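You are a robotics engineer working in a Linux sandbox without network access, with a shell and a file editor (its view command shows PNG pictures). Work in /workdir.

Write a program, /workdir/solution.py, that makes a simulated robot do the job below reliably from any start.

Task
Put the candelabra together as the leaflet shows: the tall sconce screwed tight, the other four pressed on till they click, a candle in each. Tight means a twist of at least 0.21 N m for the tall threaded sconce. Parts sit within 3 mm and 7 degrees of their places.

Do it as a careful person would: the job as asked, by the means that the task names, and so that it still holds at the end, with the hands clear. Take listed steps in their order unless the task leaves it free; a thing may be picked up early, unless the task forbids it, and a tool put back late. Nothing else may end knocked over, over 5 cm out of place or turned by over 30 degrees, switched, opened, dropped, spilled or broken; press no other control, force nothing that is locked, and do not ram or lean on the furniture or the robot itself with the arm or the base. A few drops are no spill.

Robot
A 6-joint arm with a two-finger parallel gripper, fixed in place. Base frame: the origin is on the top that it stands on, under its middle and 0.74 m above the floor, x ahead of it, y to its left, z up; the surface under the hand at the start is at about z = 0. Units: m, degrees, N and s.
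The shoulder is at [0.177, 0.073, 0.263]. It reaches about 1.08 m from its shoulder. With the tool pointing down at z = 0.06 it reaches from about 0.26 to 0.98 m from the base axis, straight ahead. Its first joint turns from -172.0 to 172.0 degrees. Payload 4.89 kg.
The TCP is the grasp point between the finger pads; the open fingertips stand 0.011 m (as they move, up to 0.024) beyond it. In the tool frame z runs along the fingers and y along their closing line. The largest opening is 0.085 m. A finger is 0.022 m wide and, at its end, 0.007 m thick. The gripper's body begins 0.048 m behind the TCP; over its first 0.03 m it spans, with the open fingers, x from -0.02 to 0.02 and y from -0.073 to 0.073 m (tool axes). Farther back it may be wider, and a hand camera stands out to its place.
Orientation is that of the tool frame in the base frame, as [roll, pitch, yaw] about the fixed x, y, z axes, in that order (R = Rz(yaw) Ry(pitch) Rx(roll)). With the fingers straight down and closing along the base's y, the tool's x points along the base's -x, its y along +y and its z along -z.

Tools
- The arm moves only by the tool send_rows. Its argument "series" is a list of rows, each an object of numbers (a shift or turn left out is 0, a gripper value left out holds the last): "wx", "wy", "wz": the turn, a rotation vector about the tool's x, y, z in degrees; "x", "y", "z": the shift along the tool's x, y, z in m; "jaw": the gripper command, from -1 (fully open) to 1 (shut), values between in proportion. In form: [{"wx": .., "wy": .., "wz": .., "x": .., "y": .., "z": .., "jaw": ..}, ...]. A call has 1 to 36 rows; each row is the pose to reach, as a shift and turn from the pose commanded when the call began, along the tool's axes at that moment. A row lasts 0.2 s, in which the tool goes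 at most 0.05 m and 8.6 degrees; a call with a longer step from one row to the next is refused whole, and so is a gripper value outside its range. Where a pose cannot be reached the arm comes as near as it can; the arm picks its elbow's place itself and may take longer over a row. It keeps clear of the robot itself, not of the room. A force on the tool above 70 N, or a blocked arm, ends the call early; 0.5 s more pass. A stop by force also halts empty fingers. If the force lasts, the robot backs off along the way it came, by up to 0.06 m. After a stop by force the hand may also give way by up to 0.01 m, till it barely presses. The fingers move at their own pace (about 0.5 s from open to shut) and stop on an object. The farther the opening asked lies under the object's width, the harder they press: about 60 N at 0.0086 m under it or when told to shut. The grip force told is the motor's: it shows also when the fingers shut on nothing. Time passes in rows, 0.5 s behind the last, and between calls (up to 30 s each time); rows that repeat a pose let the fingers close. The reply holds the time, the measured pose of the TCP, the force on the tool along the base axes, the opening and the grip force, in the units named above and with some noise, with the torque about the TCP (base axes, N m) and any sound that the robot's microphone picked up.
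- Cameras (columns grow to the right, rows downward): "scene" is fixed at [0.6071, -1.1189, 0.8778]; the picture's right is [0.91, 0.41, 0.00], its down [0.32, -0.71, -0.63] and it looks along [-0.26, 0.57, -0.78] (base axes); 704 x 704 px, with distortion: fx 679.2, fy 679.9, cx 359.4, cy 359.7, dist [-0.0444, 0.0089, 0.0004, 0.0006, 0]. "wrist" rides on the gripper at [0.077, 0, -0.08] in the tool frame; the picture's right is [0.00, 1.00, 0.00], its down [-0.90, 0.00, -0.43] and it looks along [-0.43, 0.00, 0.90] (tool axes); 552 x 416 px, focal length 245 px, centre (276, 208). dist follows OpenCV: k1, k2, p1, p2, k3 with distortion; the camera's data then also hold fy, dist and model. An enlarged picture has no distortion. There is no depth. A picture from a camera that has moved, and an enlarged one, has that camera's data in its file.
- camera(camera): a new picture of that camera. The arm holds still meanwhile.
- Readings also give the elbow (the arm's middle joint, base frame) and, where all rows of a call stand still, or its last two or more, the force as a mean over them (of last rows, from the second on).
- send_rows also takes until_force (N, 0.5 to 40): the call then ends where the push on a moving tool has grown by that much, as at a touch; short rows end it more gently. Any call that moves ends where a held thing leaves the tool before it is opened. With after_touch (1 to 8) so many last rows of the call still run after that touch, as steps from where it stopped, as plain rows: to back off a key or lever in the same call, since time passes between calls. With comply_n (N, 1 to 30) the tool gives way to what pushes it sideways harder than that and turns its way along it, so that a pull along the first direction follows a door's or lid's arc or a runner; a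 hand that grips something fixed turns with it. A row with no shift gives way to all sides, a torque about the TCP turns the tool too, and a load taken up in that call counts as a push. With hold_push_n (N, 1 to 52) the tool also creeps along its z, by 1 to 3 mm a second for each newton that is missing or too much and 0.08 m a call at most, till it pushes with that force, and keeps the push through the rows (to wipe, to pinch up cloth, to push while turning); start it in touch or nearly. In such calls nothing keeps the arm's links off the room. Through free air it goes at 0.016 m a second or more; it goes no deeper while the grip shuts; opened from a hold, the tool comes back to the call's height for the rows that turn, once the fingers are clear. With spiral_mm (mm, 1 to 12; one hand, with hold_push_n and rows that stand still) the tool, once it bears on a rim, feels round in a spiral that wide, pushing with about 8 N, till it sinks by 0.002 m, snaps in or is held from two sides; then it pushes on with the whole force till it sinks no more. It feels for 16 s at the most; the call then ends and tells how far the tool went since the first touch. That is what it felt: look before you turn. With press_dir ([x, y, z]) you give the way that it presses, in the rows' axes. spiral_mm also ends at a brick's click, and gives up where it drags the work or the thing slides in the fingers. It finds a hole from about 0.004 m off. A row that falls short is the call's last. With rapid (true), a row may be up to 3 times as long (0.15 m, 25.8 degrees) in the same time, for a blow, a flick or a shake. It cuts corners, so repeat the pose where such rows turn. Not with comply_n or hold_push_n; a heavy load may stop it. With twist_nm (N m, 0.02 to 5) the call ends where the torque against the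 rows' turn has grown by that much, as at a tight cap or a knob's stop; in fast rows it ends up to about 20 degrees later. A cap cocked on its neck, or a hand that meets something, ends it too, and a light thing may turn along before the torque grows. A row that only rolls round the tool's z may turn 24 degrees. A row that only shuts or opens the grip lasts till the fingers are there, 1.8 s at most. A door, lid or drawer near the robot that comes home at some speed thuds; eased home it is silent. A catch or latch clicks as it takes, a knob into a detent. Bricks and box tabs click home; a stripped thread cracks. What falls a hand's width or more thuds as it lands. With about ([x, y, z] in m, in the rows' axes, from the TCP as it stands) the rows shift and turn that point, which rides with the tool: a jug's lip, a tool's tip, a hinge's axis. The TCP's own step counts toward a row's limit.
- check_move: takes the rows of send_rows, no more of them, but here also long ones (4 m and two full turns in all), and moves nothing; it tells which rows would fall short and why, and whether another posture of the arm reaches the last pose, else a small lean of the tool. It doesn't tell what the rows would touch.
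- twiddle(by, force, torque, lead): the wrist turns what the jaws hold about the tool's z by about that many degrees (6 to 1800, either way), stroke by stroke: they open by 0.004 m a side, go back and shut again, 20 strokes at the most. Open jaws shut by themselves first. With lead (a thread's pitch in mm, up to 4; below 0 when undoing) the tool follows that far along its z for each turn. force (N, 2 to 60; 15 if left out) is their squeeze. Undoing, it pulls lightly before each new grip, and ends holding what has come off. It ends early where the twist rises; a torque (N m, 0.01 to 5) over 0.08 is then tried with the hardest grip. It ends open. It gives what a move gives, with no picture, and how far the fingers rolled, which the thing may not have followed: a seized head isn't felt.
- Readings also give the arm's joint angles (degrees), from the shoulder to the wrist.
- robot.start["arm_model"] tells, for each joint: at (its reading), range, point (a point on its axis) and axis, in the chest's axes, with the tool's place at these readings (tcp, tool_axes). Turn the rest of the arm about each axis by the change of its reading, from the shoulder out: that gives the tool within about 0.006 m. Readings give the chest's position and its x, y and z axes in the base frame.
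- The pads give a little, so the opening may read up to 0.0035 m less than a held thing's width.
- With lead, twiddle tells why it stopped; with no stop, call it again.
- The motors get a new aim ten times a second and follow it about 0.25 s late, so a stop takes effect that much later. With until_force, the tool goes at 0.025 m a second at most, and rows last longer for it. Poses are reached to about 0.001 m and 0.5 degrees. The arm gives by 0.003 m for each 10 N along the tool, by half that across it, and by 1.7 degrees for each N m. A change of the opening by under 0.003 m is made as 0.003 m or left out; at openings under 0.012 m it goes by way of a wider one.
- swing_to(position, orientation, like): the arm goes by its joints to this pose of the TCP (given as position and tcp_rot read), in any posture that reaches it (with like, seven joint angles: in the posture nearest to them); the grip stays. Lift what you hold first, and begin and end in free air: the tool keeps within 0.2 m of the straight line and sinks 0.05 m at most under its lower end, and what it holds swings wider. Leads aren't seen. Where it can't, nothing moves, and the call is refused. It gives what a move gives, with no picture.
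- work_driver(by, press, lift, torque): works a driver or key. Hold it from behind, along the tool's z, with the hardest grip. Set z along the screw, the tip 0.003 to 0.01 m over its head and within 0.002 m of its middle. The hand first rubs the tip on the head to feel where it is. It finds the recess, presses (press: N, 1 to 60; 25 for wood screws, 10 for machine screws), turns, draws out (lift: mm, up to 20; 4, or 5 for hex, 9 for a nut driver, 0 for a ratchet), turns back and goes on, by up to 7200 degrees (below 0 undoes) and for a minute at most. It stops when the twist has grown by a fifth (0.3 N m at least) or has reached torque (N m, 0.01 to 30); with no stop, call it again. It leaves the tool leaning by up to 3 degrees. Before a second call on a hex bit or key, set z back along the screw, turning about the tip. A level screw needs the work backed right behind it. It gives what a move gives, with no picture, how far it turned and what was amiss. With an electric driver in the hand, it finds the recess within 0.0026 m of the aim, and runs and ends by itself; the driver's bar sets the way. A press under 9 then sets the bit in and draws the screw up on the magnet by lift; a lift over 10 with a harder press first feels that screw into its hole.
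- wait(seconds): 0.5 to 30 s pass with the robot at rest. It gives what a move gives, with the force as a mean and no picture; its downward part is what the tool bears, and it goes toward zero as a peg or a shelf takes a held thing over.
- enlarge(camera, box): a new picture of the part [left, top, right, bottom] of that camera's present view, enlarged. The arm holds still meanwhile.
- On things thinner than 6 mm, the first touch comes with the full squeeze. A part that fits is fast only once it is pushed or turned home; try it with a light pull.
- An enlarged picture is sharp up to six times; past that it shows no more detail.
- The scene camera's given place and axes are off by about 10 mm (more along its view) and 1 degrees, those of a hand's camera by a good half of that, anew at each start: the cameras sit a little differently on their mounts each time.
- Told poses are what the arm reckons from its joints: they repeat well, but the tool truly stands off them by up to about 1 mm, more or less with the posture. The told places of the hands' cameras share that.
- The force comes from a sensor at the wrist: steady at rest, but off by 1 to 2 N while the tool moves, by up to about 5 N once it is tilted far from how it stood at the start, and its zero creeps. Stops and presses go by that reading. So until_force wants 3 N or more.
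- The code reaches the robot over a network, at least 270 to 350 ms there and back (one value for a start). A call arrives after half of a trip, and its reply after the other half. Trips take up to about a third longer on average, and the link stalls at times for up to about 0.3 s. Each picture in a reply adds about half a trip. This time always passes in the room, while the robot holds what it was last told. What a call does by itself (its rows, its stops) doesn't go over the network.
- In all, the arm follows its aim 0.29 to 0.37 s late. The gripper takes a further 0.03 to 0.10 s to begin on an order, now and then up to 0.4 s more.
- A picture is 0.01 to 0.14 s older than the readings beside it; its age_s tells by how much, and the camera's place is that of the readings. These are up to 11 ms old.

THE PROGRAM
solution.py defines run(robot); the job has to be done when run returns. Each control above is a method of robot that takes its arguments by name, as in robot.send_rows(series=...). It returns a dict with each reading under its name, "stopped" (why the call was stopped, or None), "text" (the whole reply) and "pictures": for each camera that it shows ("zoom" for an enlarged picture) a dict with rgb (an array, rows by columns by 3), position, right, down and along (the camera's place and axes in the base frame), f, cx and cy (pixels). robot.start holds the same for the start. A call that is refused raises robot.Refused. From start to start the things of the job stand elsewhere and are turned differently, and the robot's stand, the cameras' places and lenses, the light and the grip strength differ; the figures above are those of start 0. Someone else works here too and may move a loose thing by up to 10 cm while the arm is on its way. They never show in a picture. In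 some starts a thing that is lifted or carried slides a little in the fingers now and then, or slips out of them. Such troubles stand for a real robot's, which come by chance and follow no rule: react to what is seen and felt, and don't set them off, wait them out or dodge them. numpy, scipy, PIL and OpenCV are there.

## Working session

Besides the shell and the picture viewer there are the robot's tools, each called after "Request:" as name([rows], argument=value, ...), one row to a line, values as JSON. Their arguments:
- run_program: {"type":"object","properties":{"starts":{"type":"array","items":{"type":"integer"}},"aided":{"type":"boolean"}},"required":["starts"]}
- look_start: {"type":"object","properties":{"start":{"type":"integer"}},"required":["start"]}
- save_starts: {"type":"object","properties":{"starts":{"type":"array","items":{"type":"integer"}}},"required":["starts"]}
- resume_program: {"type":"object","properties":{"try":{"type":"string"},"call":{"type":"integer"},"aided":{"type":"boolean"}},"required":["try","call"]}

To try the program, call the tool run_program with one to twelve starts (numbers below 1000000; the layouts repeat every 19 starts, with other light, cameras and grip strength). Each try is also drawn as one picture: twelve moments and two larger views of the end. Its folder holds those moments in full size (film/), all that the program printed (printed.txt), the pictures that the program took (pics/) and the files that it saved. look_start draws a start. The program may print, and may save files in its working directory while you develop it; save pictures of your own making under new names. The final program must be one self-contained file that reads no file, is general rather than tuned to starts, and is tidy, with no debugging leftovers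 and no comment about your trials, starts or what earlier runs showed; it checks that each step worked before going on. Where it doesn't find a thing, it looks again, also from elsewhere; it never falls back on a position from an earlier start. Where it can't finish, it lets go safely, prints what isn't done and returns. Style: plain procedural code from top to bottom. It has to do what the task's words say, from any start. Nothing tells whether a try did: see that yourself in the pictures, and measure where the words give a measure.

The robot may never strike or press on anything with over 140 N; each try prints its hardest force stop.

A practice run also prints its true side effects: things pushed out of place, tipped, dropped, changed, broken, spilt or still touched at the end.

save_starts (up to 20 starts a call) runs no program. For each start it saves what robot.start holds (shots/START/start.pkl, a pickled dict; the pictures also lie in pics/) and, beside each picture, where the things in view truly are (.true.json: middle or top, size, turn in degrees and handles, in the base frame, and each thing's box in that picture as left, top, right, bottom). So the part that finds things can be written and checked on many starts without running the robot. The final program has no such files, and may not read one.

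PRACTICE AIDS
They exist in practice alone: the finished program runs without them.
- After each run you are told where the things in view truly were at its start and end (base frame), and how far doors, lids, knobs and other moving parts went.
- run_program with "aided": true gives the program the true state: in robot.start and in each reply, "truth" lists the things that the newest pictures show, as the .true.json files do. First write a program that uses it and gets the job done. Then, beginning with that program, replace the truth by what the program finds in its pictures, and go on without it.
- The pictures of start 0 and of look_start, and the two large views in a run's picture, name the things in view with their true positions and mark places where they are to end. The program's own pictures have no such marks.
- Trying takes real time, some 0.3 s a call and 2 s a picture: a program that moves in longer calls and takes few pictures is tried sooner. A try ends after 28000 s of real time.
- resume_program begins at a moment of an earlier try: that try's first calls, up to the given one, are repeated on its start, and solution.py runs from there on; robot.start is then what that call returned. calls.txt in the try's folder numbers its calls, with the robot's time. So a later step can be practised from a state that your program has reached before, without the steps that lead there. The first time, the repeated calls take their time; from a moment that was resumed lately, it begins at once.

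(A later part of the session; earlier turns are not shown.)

View /workdir/runs/043_start74/film.png

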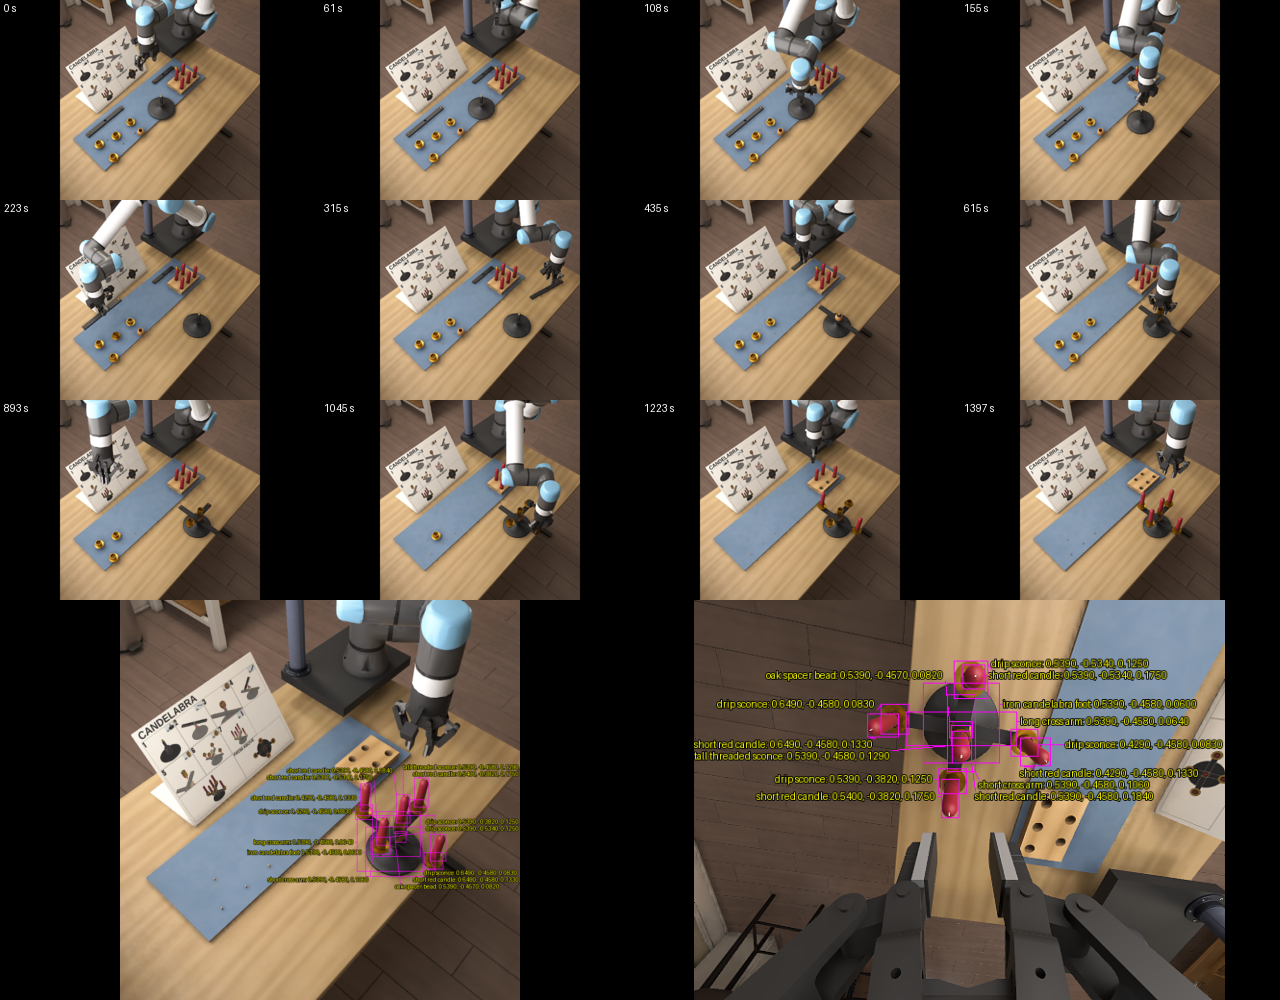

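```bash
cd /workdir; python3 tmp/sm.py 043_start74 043_start77 043_start80 043_start82 | cut -c1-250; for s in 70 71 72 73 74 75 76 77 78 79 80 82; do echo $s $(grep -c "snap\|click" runs/043_start$s/trace.txt) $(grep "twist_nm" runs/043_start$s/trace.txt | sed 's/.*-> p.* t\(\[.*\]\) w/\1 w/' | cut -c1-120); done
```

```text
== 043_start74

   2 [40] 113s place foot at [ 460. -500.   60.] tilt 0.0 yaw 0.0 m0.00 s0.00 False
   4 [70] 193s foot foot at [ 459.7 -499.9   60.2] tilt 0.0 yaw 179.8 m0.45 s0.33 [-2.3 -1.2 -6.8]
   5 [70] 193s place foot at [ 459.7 -499.9   60.2] tilt 0.0 yaw 179.8 m0.00 s0.00 TrueCP 1 @ 70, 193 s | 
   9 [83] 227s second foot at [ 459.6 -499.4   60.2] tilt 0.0 yaw 179.8 m0.01 s0.35 [-0.1  0.4  0. ]
   12 [110] 292s place foot at [ 538.8 -458.2   60.6] tilt 0.0 yaw 179.9 m0.00 s0.00 True
   13 [117] 310s locate long arm at [ 520.  -141.4   10.3] tilt 3.9 yaw 74.9 m0.84 s1.00 2CP 2 @ 133, 348 s | CP 3 @ 156, 400 s | CP 4 @ 179, 455 s | 
   37 [183] 462s locate tall sconce at [ 218.1 -232.9   22.8] tilt 89.9 yaw -120.1 m0.84 s0.98 2
   40 [202] 512s locate tall sconce at [ 197.2 -480.1   23.8] tilt 90.1 yaw 165.7 m0.82 s1.00 2
   43 [218] 555s locate tall sconce at [ 240.7 -500.3   30.1] tilt 0.2 yaw -0.6 m0.74 s1.00 20CP 5 @ 256, 749 s | CP 6 @ 285, 818 s | 
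  !!  298  845.5 send n17 {'until_force': 9}  -> p[ 278.  -793.1   86.6] r[179.7   0.2  -2.5] f[0.1 0.2 0.8] t[-0.04, 0.03, -0.02] w0.0 g43  stopped in row 9: the held thing left the tool; the commanded pose isCP 7 @ 359, 996 s | CP 8 @ 384, 1057 s |
== 043_start77

   2 [40] 113s place foot at [ 500. -500.   60.] tilt 0.0 yaw 75.0 m0.00 s0.00 False
   5 [71] 200s place foot at [ 500.3 -499.6   60.1] tilt 0.0 yaw 74.9 m0.00 s0.00 TrueCP 1 @ 71, 200 s | CP 2 @ 93, 256 s | 
   18 [109] 290s grasp bead at [ 500.2 -499.9  195.8] tilt 0.4 yaw 0.1 m0.55 s0.94 0.55 0.57 [ 0.2 -0.  -1.2]CP 3 @ 116, 310 s | CP 4 @ 139, 365 s | 
   30 [143] 374s locate tall sconce at [ 286.1 -655.7   23.8] tilt 90.3 yaw 38.8 m0.86 s1.00 2
   34 [168] 443s locate tall sconce at [ 255.3 -582.1   23.5] tilt 89.7 yaw -87.3 m0.84 s1.00 2
   37 [185] 484s locate tall sconce at [ 240.3 -598.5   29.7] tilt 0.2 yaw 0.9 m0.80 s1.00 2CP 5 @ 222, 689 s | CP 6 @ 247, 750 s | CP 7 @ 274, 813 s | CP 8 @ 297, 867 s | CP 9 @ 340, 969 s | CP 10 @ 360, 1014 s | CP 11 @ 385, 1067 s | CP 12 @ 408, 1
== 043_start80

   2 [36] 99s place foot at [ 305.9 -461.6   69.6] tilt 0.0 yaw -8.9 m0.00 s0.00 TrueCP 1 @ 36, 99 s | 
   3 [41] 114s locate long arm at [ 214.8 -719.4   19.6] tilt 3.9 yaw 90.1 m0.78 s1.00 2CP 2 @ 59, 159 s | CP 3 @ 82, 214 s | 
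   19 [87] 226s locate short arm at [ 219.5 -264.5   19.3] tilt 3.6 yaw -89.9 m0.73 s1.00 20
   22 [104] 272s locate short arm at [ 519.5 -159.    10. ] tilt 3.0 yaw -75.0 m0.73 s0.99 20
   26 [131] 339s locate short arm at [487.6 -86.    9.5] tilt 3.8 yaw -75.8 m0.75 s1.00 20CP 4 @ 148, 381 s | 
   34 [152] 389s locate tall sconce at [ 473.6 -378.3   15.3] tilt 89.8 yaw 10.9 m0.77 s1.00 2
   37 [172] 442s locate tall sconce at [ 560.1 -240.2   21.9] tilt 0.2 yaw -137.3 m0.73 s1.00 20CP 5 @ 209, 640 s | CP 6 @ 233, 695 s | CP 7 @ 259, 756 s | CP 8 @ 287, 823 s | CP 9 @ 314, 884 s | CP 10 @ 340, 940 s | CP 11 @ 362, 989 s | CP 12 @ 384,
== 043_start82

   2 [40] 105s place foot at [ 500. -480.   60.] tilt 0.0 yaw 0.0 m0.00 s0.00 False
   5 [71] 187s place foot at [ 499.3 -480.1   60.9] tilt 0.0 yaw -179.9 m0.00 s0.00 TrueCP 1 @ 71, 187 s | 
   9 [93] 244s locate long arm at [ 539.2 -159.4   10.1] tilt 0.5 yaw -60.0 m0.79 s0.95 2CP 2 @ 110, 286 s | CP 3 @ 136, 341 s | CP 4 @ 160, 398 s | 
   33 [166] 412s locate tall sconce at [ 232.7 -181.7   24.6] tilt 90.5 yaw 13.2 m0.88 s1.00 2
   37 [193] 483s locate tall sconce at [ 252.6 -228.6   24.2] tilt 90.2 yaw 46.0 m0.84 s1.00 2
   40 [209] 528s locate tall sconce at [ 253.7 -560.1   24.1] tilt 90.2 yaw 166.4 m0.83 s1.00 2
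   43 [224] 566s locate tall sconce at [ 259.8 -560.6   31.1] tilt 0.2 yaw -0.6 m0.83 s1.00 2CP 5 @ 265, 771 s | CP 6 @ 292, 837 s | CP 7 @ 318, 895 s | CP 8 @ 364, 999 s | CP 9 @ 405, 1094 s | CP 10 @ 428, 1142 s | CP 11 @ 455, 1197 s | CP 12 @ 475,
70 4 [0.22, 0.19, -0.1] w28.9 g47 stopped in row 5: the torque grew by the amount asked; the commanded p
71 4 [-0.16, 0.0, -0.05] w27.9 g63 stopped in row 4: the torque grew by the amount asked; the commanded p
72 4 [0.27, -0.44, 0.1] w28.0 g48 stopped in row 3: the torque grew by the amount asked; the commanded p
73 4 [0.09, -0.39, -0.11] w28.1 g48 stopped in row 4: the torque grew by the amount asked; the commanded p
74 4 [-0.09, 0.24, -0.11] w27.9 g54 stopped in row 4: the torque grew by the amount asked; the commanded p
75 4 [-0.12, -0.04, -0.12] w28.1 g42 stopped in row 4: the torque grew by the amount asked; the commanded p
76 4 [-0.19, -0.02, -0.15] w28.1 g56 stopped in row 4: the torque grew by the amount asked; the commanded p
77 4 [-0.16, -0.32, -0.06] w28.8 g43 stopped in row 5: the torque grew by the amount asked; the commanded p
78 4 [0.02, 0.02, -0.03] w28.0 g53 stopped in row 4: the torque grew by the amount asked; the commanded p
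79 4 [0.18, -0.03, -0.27] w27.9 g53 stopped in row 4: the torque grew by the amount asked; the commanded p
80 4 [-0.04, -0.04, 0.01] w28.1 g52 stopped in row 21: the torque grew by the amount asked; the commanded
82 4 [-0.2, -0.52, -0.2] w28.1 g53 stopped in row 4: the torque grew by the amount asked; the commanded p
```

```bash
cd /workdir && grep -B3 -A4 "twid" runs/043_start80/trace.txt | cut -c1-260; echo; awk '/^# 30 /,/^# 35 /' runs/043_start77/trace.txt | cut -c1-200; echo; awk '/^# 33 /,/^# 38 /' runs/043_start82/trace.txt | cut -c1-200; echo;  awk '/^# 22 /,/^# 27 /' runs/043_start80/trace.txt | cut -c1-200
```

```text
 187  475.9 send n1  jaw0.13 -> p[ 306.2 -461.5  161.9] r[-180.    -0.2  -98.8] f[-0.6  1.3  0.4] t[-0.18, -0.1, 0.01] w37.2 g0  
 188  477.5 send n3   -> p[ 305.4 -460.8  161.8] r[-180.    -0.2  -98.8] f[-0.2  1.   0.2] t[-0.15, -0.03, -0.01] w37.2 g0  
 189  479.0 send n3   -> p[ 305.5 -461.1  162.6] r[-180.    -0.2  -98.8] f[0.  0.8 0. ] t[-0.12, 0.0, 0.01] w37.2 g0  
 190  499.5 twid n1 {'by': 360, 'force': 30, 'torque': 0.42, 'lead': 1.25}  -> p[ 306.1 -461.7  161.7] r[-179.6    0.    81.3] f[-0.3  0.9 -0.3] t[-0.12, -0.02, 0.0] w44.0 g0  
 191  528.8 twid n1 {'by': 360, 'force': 30, 'torque': 0.42, 'lead': 1.25}  -> p[ 306.2 -462.   160.1] r[-179.6   -0.3   81.4] f[-0.3  0.6  0.2] t[-0.08, -0.03, 0.0] w44.0 g0  
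 192  558.4 twid n1 {'by': 360, 'force': 30, 'torque': 0.42, 'lead': 1.25}  -> p[ 306.3 -461.5  158.8] r[-178.8   -0.6   81.6] f[-0.2  0.9 -0.1] t[-0.14, -0.02, 0.0] w44.0 g0  
 193  588.4 twid n1 {'by': 360, 'force': 30, 'torque': 0.42, 'lead': 1.25}  -> p[ 306.4 -461.8  157.4] r[-178.    -0.5   81.5] f[-0.4  1.1 -0. ] t[-0.17, -0.05, 0.0] w44.0 g0  
 194  602.6 twid n1 {'by': 360, 'force': 30, 'torque': 0.42, 'lead': 1.25}  -> p[ 305.9 -462.   157.8] r[-179.1   -0.1   65. ] f[-0.2  1.3 -0.3] t[-0.17, -0.07, 0.01] w44.0 g0  the twist at the wrist rose to the torque asked for
 195  604.0 send n1  jaw1.00 -> p[ 306.1 -462.1  158.1] r[-179.2   -0.1   65. ] f[0.5 1.1 0.1] t[-0.16, 0.06, 0.08] w28.7 g52  
 196  610.4 send n29 {'twist_nm': 0.4}  -> p[ 306.5 -461.6  157.8] r[-179.3   -0.2   56. ] f[ 0.   0.8 -0.5] t[-0.04, -0.04, 0.01] w28.1 g52  stopped in row 21: the torque grew by the amount asked; the commanded 
 197  611.7 send n1  jaw0.15 -> p[ 306.5 -461.6  157.7] r[-179.3   -0.2   56. ] f[-0.1  1.  -0.5] t[-0.16, 0.0, 0.0] w36.4 g0  
 198  616.1 send n17 {'until_force': 10}  -> p[ 307.1 -462.1  232.5] r[-179.3   -0.2   56. ] f[-0.6  1.1 -0.7] t[-0.15, -0.08, 0.0] w36.4 g0  

# 30 [143] 374s locate tall sconce at [ 286.1 -655.7   23.8] tilt 90.3 yaw 38.8 m0.86 s1.00 2
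# 31 [143] 374s rested tall sconce at [ 286.1 -655.7   23.6] tilt 90.3 yaw 38.8 m0.00 s0.00 0.2
 144  378.5 send n1  jaw0.13 -> p[ 279.8 -672.1  122.5] r[-179.8   -0.2   79.9] f[-0.3 -0.1 -0.4] t[0.03, -0.03, 0.01] w36.4 g0  
 145  384.3 send n24   -> p[ 286.4 -716.   104.5] r[-162.9   29.2  -59.7] f[ 0.1 -0.3 -0.6] t[0.14, 0.02, 0.03] w36.4 g0  
# 32 [146] 384s second tall sconce at [ 286.2 -655.8   23.7] tilt 90.3 yaw -157.0 m0.74 s1.00 [ 0.1 -0.1  0. ]
 147  386.4 send n3   -> p[ 286.5 -716.   104.4] r[-162.8   29.2  -59.7] f[ 0.2 -0.6 -0.3] t[0.16, 0.03, 0.04] w36.4 g0  
 148  390.8 send n17 {'until_force': 6}  -> p[ 288.3 -674.6   41.7] r[-162.8   29.2  -59.7] f[ 0.5 -0.6  0. ] t[0.12, 0.06, 0.06] w36.4 g0  
 149  392.2 send n1  jaw1.00 -> p[ 288.2 -674.6   41.5] r[-162.8   29.2  -59.7] f[ 0.6 -0.5  0.2] t[0.11, 0.06, 0.06] w0.0 g36  
 150  393.6 send n1  jaw0.81 -> p[ 288.2 -674.6   42.2] r[-162.8   29.2  -59.7] f[ 0.4 -0.6  0.1] t[0.16, 0.02, 0.03] w7.9 g0  
 151  398.0 send n17 {'until_force': 10}  -> p[ 286.4 -716.3  104.5] r[-162.9   29.2  -59.7] f[-0.1 -0.1 -0.2] t[0.08, 0.01, 0.01] w7.9 g0  
 152  402.9 send n19   -> p[ 751.2 -289.8  301.2] r[-179.7   45.2   40.1] f[-0.1  0.8 -0.1] t[-0.07, -0.02, 0.1] w7.9 g0  
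 154  406.8 send n12   -> p[ 490.6 -501.7  199.8] r[180.   0.   0.] f[ 0.2 -0.3 -0.1] t[0.05, 0.04, 0.01] w7.9 g0  
 156  411.4 send n15   -> p[ 498.5 -502.4  199.6] r[-179.7   -0.2   90.1] f[ 0.3 -0.1 -0.1] t[0.0, 0.04, 0.0] w7.9 g0  
 157  415.4 send n15   -> p[ 506.1 -502.   198.9] r[179.8  -0.2 179.7] f[ 0.  -0.4 -0.1] t[0.06, -0.01, 0.01] w7.9 g0  
 159  419.7 send n14   -> p[ 499.9 -509.7  199.1] r[180.   -0.2  99.9] f[0.1 0.1 0.1] t[-0.01, 0.02, 0.0] w7.9 g0  
 161  426.2 send n25   -> p[ 499.9 -494.8  199. ] r[ 179.8    0.  -100.2] f[0.1 0.1 0.1] t[0.0, 0.01, 0.01] w7.9 g0  
# 33 [162] 426s foot foot at [ 500.3 -499.6   60.2] tilt 0.0 yaw 74.9 m0.75 s0.51 [1.2 3.5 3.9]
 163  433.3 send n12   -> p[ 230.8 -695.4  401. ] r[ 179.8   -0.2 -160.1] f[ 0.   0.2 -0.8] t[-0.02, 0.0, 0.01] w7.9 g0  
 165  437.1 send n10   -> p[ 271.  -575.8  124. ] r[-179.9   -0.1 -160.1] f[-0.4 -0.7  0. ] t[0.1, -0.07, 0.02] w7.9 g0  
 167  442.7 send n20   -> p[ 253.4 -596.2  123.6] r[180.    0.   80.1] f[ 0.3 -0.3  0.1] t[0.05, 0.05, 0.02] w7.9 g0  
# 34 [168] 443s locate tall sconce at [ 255.3 -582.1   23.5] tilt 89.7 yaw -87.3 m0.84 s1.00 2
# 35 [168] 443s rested tall sconce at [ 255.3 -582.    23.6] tilt 89.7 yaw -87.3 m0.00 s0.00 -0.1

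# 33 [166] 412s locate tall sconce at [ 232.7 -181.7   24.6] tilt 90.5 yaw 13.2 m0.88 s1.00 2
# 34 [166] 412s rested tall sconce at [ 232.6 -181.7   23.7] tilt 90.5 yaw 13.3 m0.00 s0.00 0.9
 167  416.4 send n1  jaw0.13 -> p[ 252.5 -188.2  172.3] r[179.9  14.8 -20.2] f[-1.8 -0.4 -1.5] t[-0.01, -0.25, -0.05] w36.3 g0  
 168  422.0 send n23   -> p[ 219.5 -258.6  162.6] r[155.7 -50.6 111.4] f[-1.3  2.7 -1.6] t[-0.04, -0.11, -0.23] w36.3 g0  
 169  423.9 send n5   -> p[ 219.3 -258.6   83. ] r[155.8 -50.7 111.4] f[-1.1  3.3 -2.7] t[0.05, -0.11, -0.21] w36.3 g0  
# 35 [170] 424s second tall sconce at [ 232.3 -181.8   23.7] tilt 90.3 yaw 3.8 m0.74 s1.00 [-0.2 -0.1  0. ]
 171  425.8 send n3   -> p[ 219.3 -258.6   83.1] r[155.8 -50.6 111.3] f[-1.1  3.1 -2.4] t[0.04, -0.11, -0.21] w36.3 g0  
 172  430.1 send n17 {'until_force': 6}  -> p[ 228.8 -198.9   38.7] r[155.8 -50.6 111.3] f[-1.6  1.8 -1.5] t[0.04, -0.16, -0.23] w36.3 g0  
 173  431.6 send n1  jaw1.00 -> p[ 228.5 -197.8   38.8] r[155.9 -50.1 111.3] f[-1.3  1.9 -2. ] t[0.07, -0.13, -0.16] w0.0 g43  
 174  433.3 send n1  jaw0.81 -> p[ 228.5 -197.8   38.8] r[155.9 -50.1 111.3] f[-1.2  1.7 -2.1] t[0.12, -0.17, -0.22] w8.2 g0  
 175  437.6 send n17 {'until_force': 10}  -> p[ 219.  -258.4   82.9] r[155.9 -50.1 111.3] f[-1.8  3.1 -1.9] t[-0.03, -0.17, -0.29] w8.2 g0  
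 176  439.2 send n3   -> p[ 219.  -257.5  122.8] r[156.  -50.  111.2] f[-0.4  3.2 -1.9] t[-0.04, -0.05, -0.14] w8.2 g0  
 177  443.4 send n17   -> p[ 336.9 -479.8  432.7] r[-179.9   14.9 -180. ] f[-0.9  0.5  0. ] t[-0.04, -0.14, -0.05] w8.2 g0  
 179  446.9 send n10   -> p[ 508.7 -477.1  200.4] r[-179.8    0.1 -160.1] f[-1.  -0.3 -0.7] t[0.06, -0.14, 0.0] w8.2 g0  
 181  453.4 send n25   -> p[ 494.4 -484.4  200.6] r[179.8   0.   40.1] f[-1.3  0.7 -1.4] t[-0.08, -0.18, -0.01] w8.2 g0  
 183  457.6 send n14   -> p[ 494.3 -474.5  200.6] r[179.7   0.  -39.9] f[-1.4 -0.8 -1.1] t[0.13, -0.21, -0.02] w8.2 g0  
 185  464.0 send n25   -> p[ 503.9 -486.9  200.6] r[179.8  -0.2 119.9] f[-1.1  0.  -0.9] t[0.0, -0.15, -0.03] w8.2 g0  
# 36 [186] 464s foot foot at [ 499.4 -480.    60.9] tilt 0.0 yaw -179.8 m0.76 s0.47 [  2.1   2.1 -14.3]
 187  470.9 send n17   -> p[ 285.5 -176.7  401.3] r[179.8  -0.2  20. ] f[-1.7 -0.1 -0.8] t[0.02, -0.25, -0.01] w8.2 g0  
 189  474.9 send n11   -> p[ 244.2 -270.   115.9] r[180.  -14.9  79.9] f[-1.4  1.9 -1.1] t[-0.21, -0.22, -0.06] w8.2 g0  
 191  479.3 send n15   -> p[ 246.9 -255.2  120.2] r[165.    0.2 170.1] f[-1.4  1.2 -1. ] t[-0.12, -0.22, -0.1] w8.2 g0  
 192  483.2 send n15   -> p[ 249.  -240.1  124. ] r[ 179.8   15.2 -100.3] f[-1.5  1.  -1.2] t[-0.09, -0.24, -0.11] w8.2 g0  
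# 37 [193] 483s locate tall sconce at [ 252.6 -228.6   24.2] tilt 90.2 yaw 46.0 m0.84 s1.00 2
# 38 [193] 483s rested tall sconce at [ 252.6 -228.5   23.6] tilt 90.2 yaw 46.1 m0.00 s0.00 0.6

# 22 [104] 272s locate short arm at [ 519.5 -159.    10. ] tilt 3.0 yaw -75.0 m0.73 s0.99 20
# 23 [104] 272s rested short arm at [ 519.6 -159.     8.5] tilt 0.0 yaw -75.0 m0.00 s0.00 1.5
 105  275.8 send n1  jaw0.25 -> p[ 519.4 -160.2  199.2] r[ 180.    -0.1 -100.3] f[-0.2  0.7  0.3] t[-0.09, -0.01, -0.01] w32.5 g0  
 106  277.9 send n6   -> p[ 519.3 -158.4  101. ] r[-180.    -0.2  -75.2] f[-0.4  0.9  0.9] t[-0.13, -0.06, 0.01] w32.5 g0  
# 24 [107] 278s second short arm at [ 519.6 -158.9    8.5] tilt 0.2 yaw 104.9 m0.64 s0.94 [ 0.   0.1 -0. ]
 108  280.0 send n3   -> p[ 520.1 -159.3  101.3] r[-180.    -0.2  -75.2] f[-0.2  0.7  0.6] t[-0.09, -0.02, 0.01] w32.5 g0  
 109  281.6 send n3   -> p[ 520.1 -159.3  101.3] r[-180.    -0.2  -75.2] f[-0.1  0.9  0.7] t[-0.12, 0.0, 0.0] w32.5 g0  
 110  283.2 send n3   -> p[ 520.1 -159.4  101.3] r[-179.9    0.5  -75.2] f[-0.7  0.9  0.7] t[-0.13, -0.09, 0.0] w32.5 g0  
 111  287.5 send n17 {'until_force': 6}  -> p[ 519.9 -158.9   33.4] r[-180.     0.5  -75.2] f[-0.4  0.6  1.5] t[-0.14, -0.02, 0.0] w32.5 g0  stopped in row 17: the force on the tool changed by as much
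 112  288.9 send n1  jaw0.05 -> p[ 519.9 -158.9   33.4] r[-179.9    0.5  -75.2] f[-0.3  0.5  0.5] t[-0.07, -0.04, -0.01] w40.5 g0  
 113  293.2 send n17 {'until_force': 10}  -> p[ 519.7 -158.9  108.5] r[-179.9    0.5  -75.2] f[-0.9  0.8 -0.2] t[-0.12, -0.13, 0.0] w40.5 g0  
 114  297.9 send n18   -> p[ 275.2 -513.   471.2] r[-179.6   -0.1 -119.7] f[-0.3  1.1  0.1] t[-0.16, -0.04, 0.0] w40.5 g0  
 116  301.2 send n9   -> p[ 310.6 -452.   212.6] r[-179.8    0.  -119.8] f[-0.3  0.3  0.2] t[-0.03, -0.07, 0.01] w40.5 g0  
 118  305.8 send n15   -> p[ 306.7 -459.6  212.9] r[-179.7    0.   149.7] f[0.  1.3 0.3] t[-0.19, 0.0, -0.01] w40.5 g0  
 119  309.7 send n15   -> p[ 302.1 -466.1  213. ] r[179.9   0.2  60.2] f[-0.6  0.9  0.2] t[-0.14, -0.08, 0.01] w40.5 g0  
 121  314.1 send n14   -> p[ 299.5 -456.8  212.2] r[179.8  -0.1 -19.9] f[-0.2  0.8  0.2] t[-0.11, -0.04, 0.0] w40.5 g0  
 123  320.6 send n25   -> p[ 313.2 -464.5  212.6] r[-179.8    0.2  140.2] f[-0.4  1.1  0. ] t[-0.15, -0.07, -0.01] w40.5 g0  
# 25 [124] 321s foot foot at [ 306.  -461.8   69.8] tilt 0.0 yaw -8.8 m0.66 s0.44 [-0.7 -0.7  9.6]
 125  327.0 send n12   -> p[ 458.2 -158.1  401. ] r[-179.7    0.2  180. ] f[-0.3  0.7 -0.1] t[-0.1, -0.04, 0.0] w40.5 g0  
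 127  330.9 send n8   -> p[486.5 -85.6 199.9] r[-179.7    0.  -160. ] f[-0.5  0.7  0.5] t[-0.1, -0.08, 0.0] w40.5 g0  
 129  335.4 send n15   -> p[486.9 -85.4 199.7] r[180.    0.1 110.1] f[-0.3  0.5  0. ] t[-0.06, -0.04, 0.01] w40.5 g0  
 130  339.4 send n15   -> p[487.7 -85.6 200.1] r[179.9   0.1  20. ] f[-0.2  0.7 -0.1] t[-0.09, -0.02, -0.01] w40.5 g0  
# 26 [131] 339s locate short arm at [487.6 -86.    9.5] tilt 3.8 yaw -75.8 m0.75 s1.00 20
# 27 [131] 339s rested short arm at [487.7 -86.    8.5] tilt 0.0 yaw -75.8 m0.00 s0.00 1.0
```

```bash
cd /workdir && cat > tmp/final.sh <<'EOF'
cd /workdir; cat src/[a-y]_*.py | grep -v '# dev$' > solution.py
python3 -c "import ast;ast.parse(open('solution.py').read())"; wc solution.py
EOF
sh tmp/final.sh; awk 'length>120{print FILENAME": "FNR": "length": "$0}' solution.py; python3 -m pyflakes solution.py 2>&1 | head; python3 - <<'EOF'
import ast,re
src=open('/workdir/solution.py').read(); t=ast.parse(src)
names=[n.name for n in t.body if isinstance(n,ast.FunctionDef)]+[x.id for n in t.body if isinstance(n,ast.Assign) for tg in n.targets for x in ast.walk(tg) if isinstance(x,ast.Name)]
print([n for n in names if len(re.findall(r'\b'+n+r'\b',src))<2])
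print([n.name for n in t.body if isinstance(n,ast.FunctionDef) and not ast.get_docstring(n) and n.end_lineno-n.lineno>3])
EOF
```

```text
 1560  9762 76452 solution.py
solution.py: 211: 121: LEAFLET = Record(name='leaflet', lean=28, mesh=make_mesh(cuboid(210, 0.5, 0, 310)), solids=[box(215, 52, 0, 313, 0, 48)])
solution.py: 213: 123:     name='stand', mesh=make_mesh(cuboid(150, 160, 68, 102, 5, -59), lathe([(0, 102), (80, 102), (80, 330), (0, 330)], 60)),
solution.py: 563: 122:     half = np.array([width / height, 1]) * np.clip(lens['f'] * radius * norm([x, y, z]) / z ** 2, height / 12, height / 2)
solution.py: 574: 124:     upper_arm = apply(arm_frames(np.nan_to_num(joints_for(poses)))[0], np.linspace([0, 0.138, 0], [0, 0.138, UPPER_ARM], 8))
solution.py: 831: 130:         found = in_work_area(job, cast(camera[:3, 3], near, 0)) and identify(job, [view], masks, kinds, near, unknown, job.things)
solution.py: 862: 121:         if all(norm(middle_of(thing) - glimpse) > thing.kind.mesh.radius for thing in job.things if thing.kind in PARTS):
solution.py: 933: 127:             if not (measure_foot(job, part) if part.kind is FOOT else locate(job, part, max(0.55 - 0.06 * tries[part], 0.42))):
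solution.py: 1022: 126:         parts = cv2.dilate(np.max([silhouette(job, view, thing) for thing in [board, *loose_parts(job)]], 0), np.ones((7, 7)))
solution.py: 1079: 130:     sound = (gap > 0.5 * MM) & (np.abs(aside * np.cos(np.radians(lean))) < 7.5 * MM) & ((np.abs(aside) < 8 * MM) | (hold[3] == 0))
solution.py: 1087: 126:     moves = [(0, 0), *[(0, back) for back in (APPROACH, 0.05, 0.03, 0.012)], *[(up, 0) for up in np.linspace(rise, 0.012, 4)]]
solution.py: 1129: 123:         cost = grips.cost[ids] + (tilt / 40) ** 2 + (end_tilt / 40) ** 2 + 4 * np.abs(poses[:, 2, 1]) + effort(job, q, 0.2)
solution.py: 1184: 127:     cost = 50 * np.maximum(0.1 - gap, 0) + awkwardness(spot) + norm(spot - middle_of(part)) + 0.2 * (top_under(job, spot) == 0)
solution.py: 1188: 125:     onward = poses[:, None] @ pose(kind.mesh.middle) @ turn('y', 225 - tilt) @ shift(z=-0.03) @ turn('z', np.array([0, 180]))
solution.py: 1218: 126:             + 4 * (way < min(0.085, look_up(gaps, foot.T[:3, 3]) - 0.005)) + (spot[:, 2] > foot.T[2, 3] + 6 * MM) - 3 * stays)
solution.py: 1285: 126:                     (5, 3, 1.5, 0.8, 0.5, 0.3), obstacles(job)) for drop in np.arange(5) * 0.01), key=lambda seen: seen.match)
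solution.py: 1379: 133:     seen = second_look(job, parent, (1.2, 0.3, 0.2, 0.5 if parent.kind.mesh.round else 2), (2.5, 1.5, 0.8, 0.5, 0.3), target, radius)
python3.13: No module named pyflakes
[]
['solid_distance', 'cross_arm', 'finger_solids', 'paint', 'silhouette', 'close_views', 'run']
```

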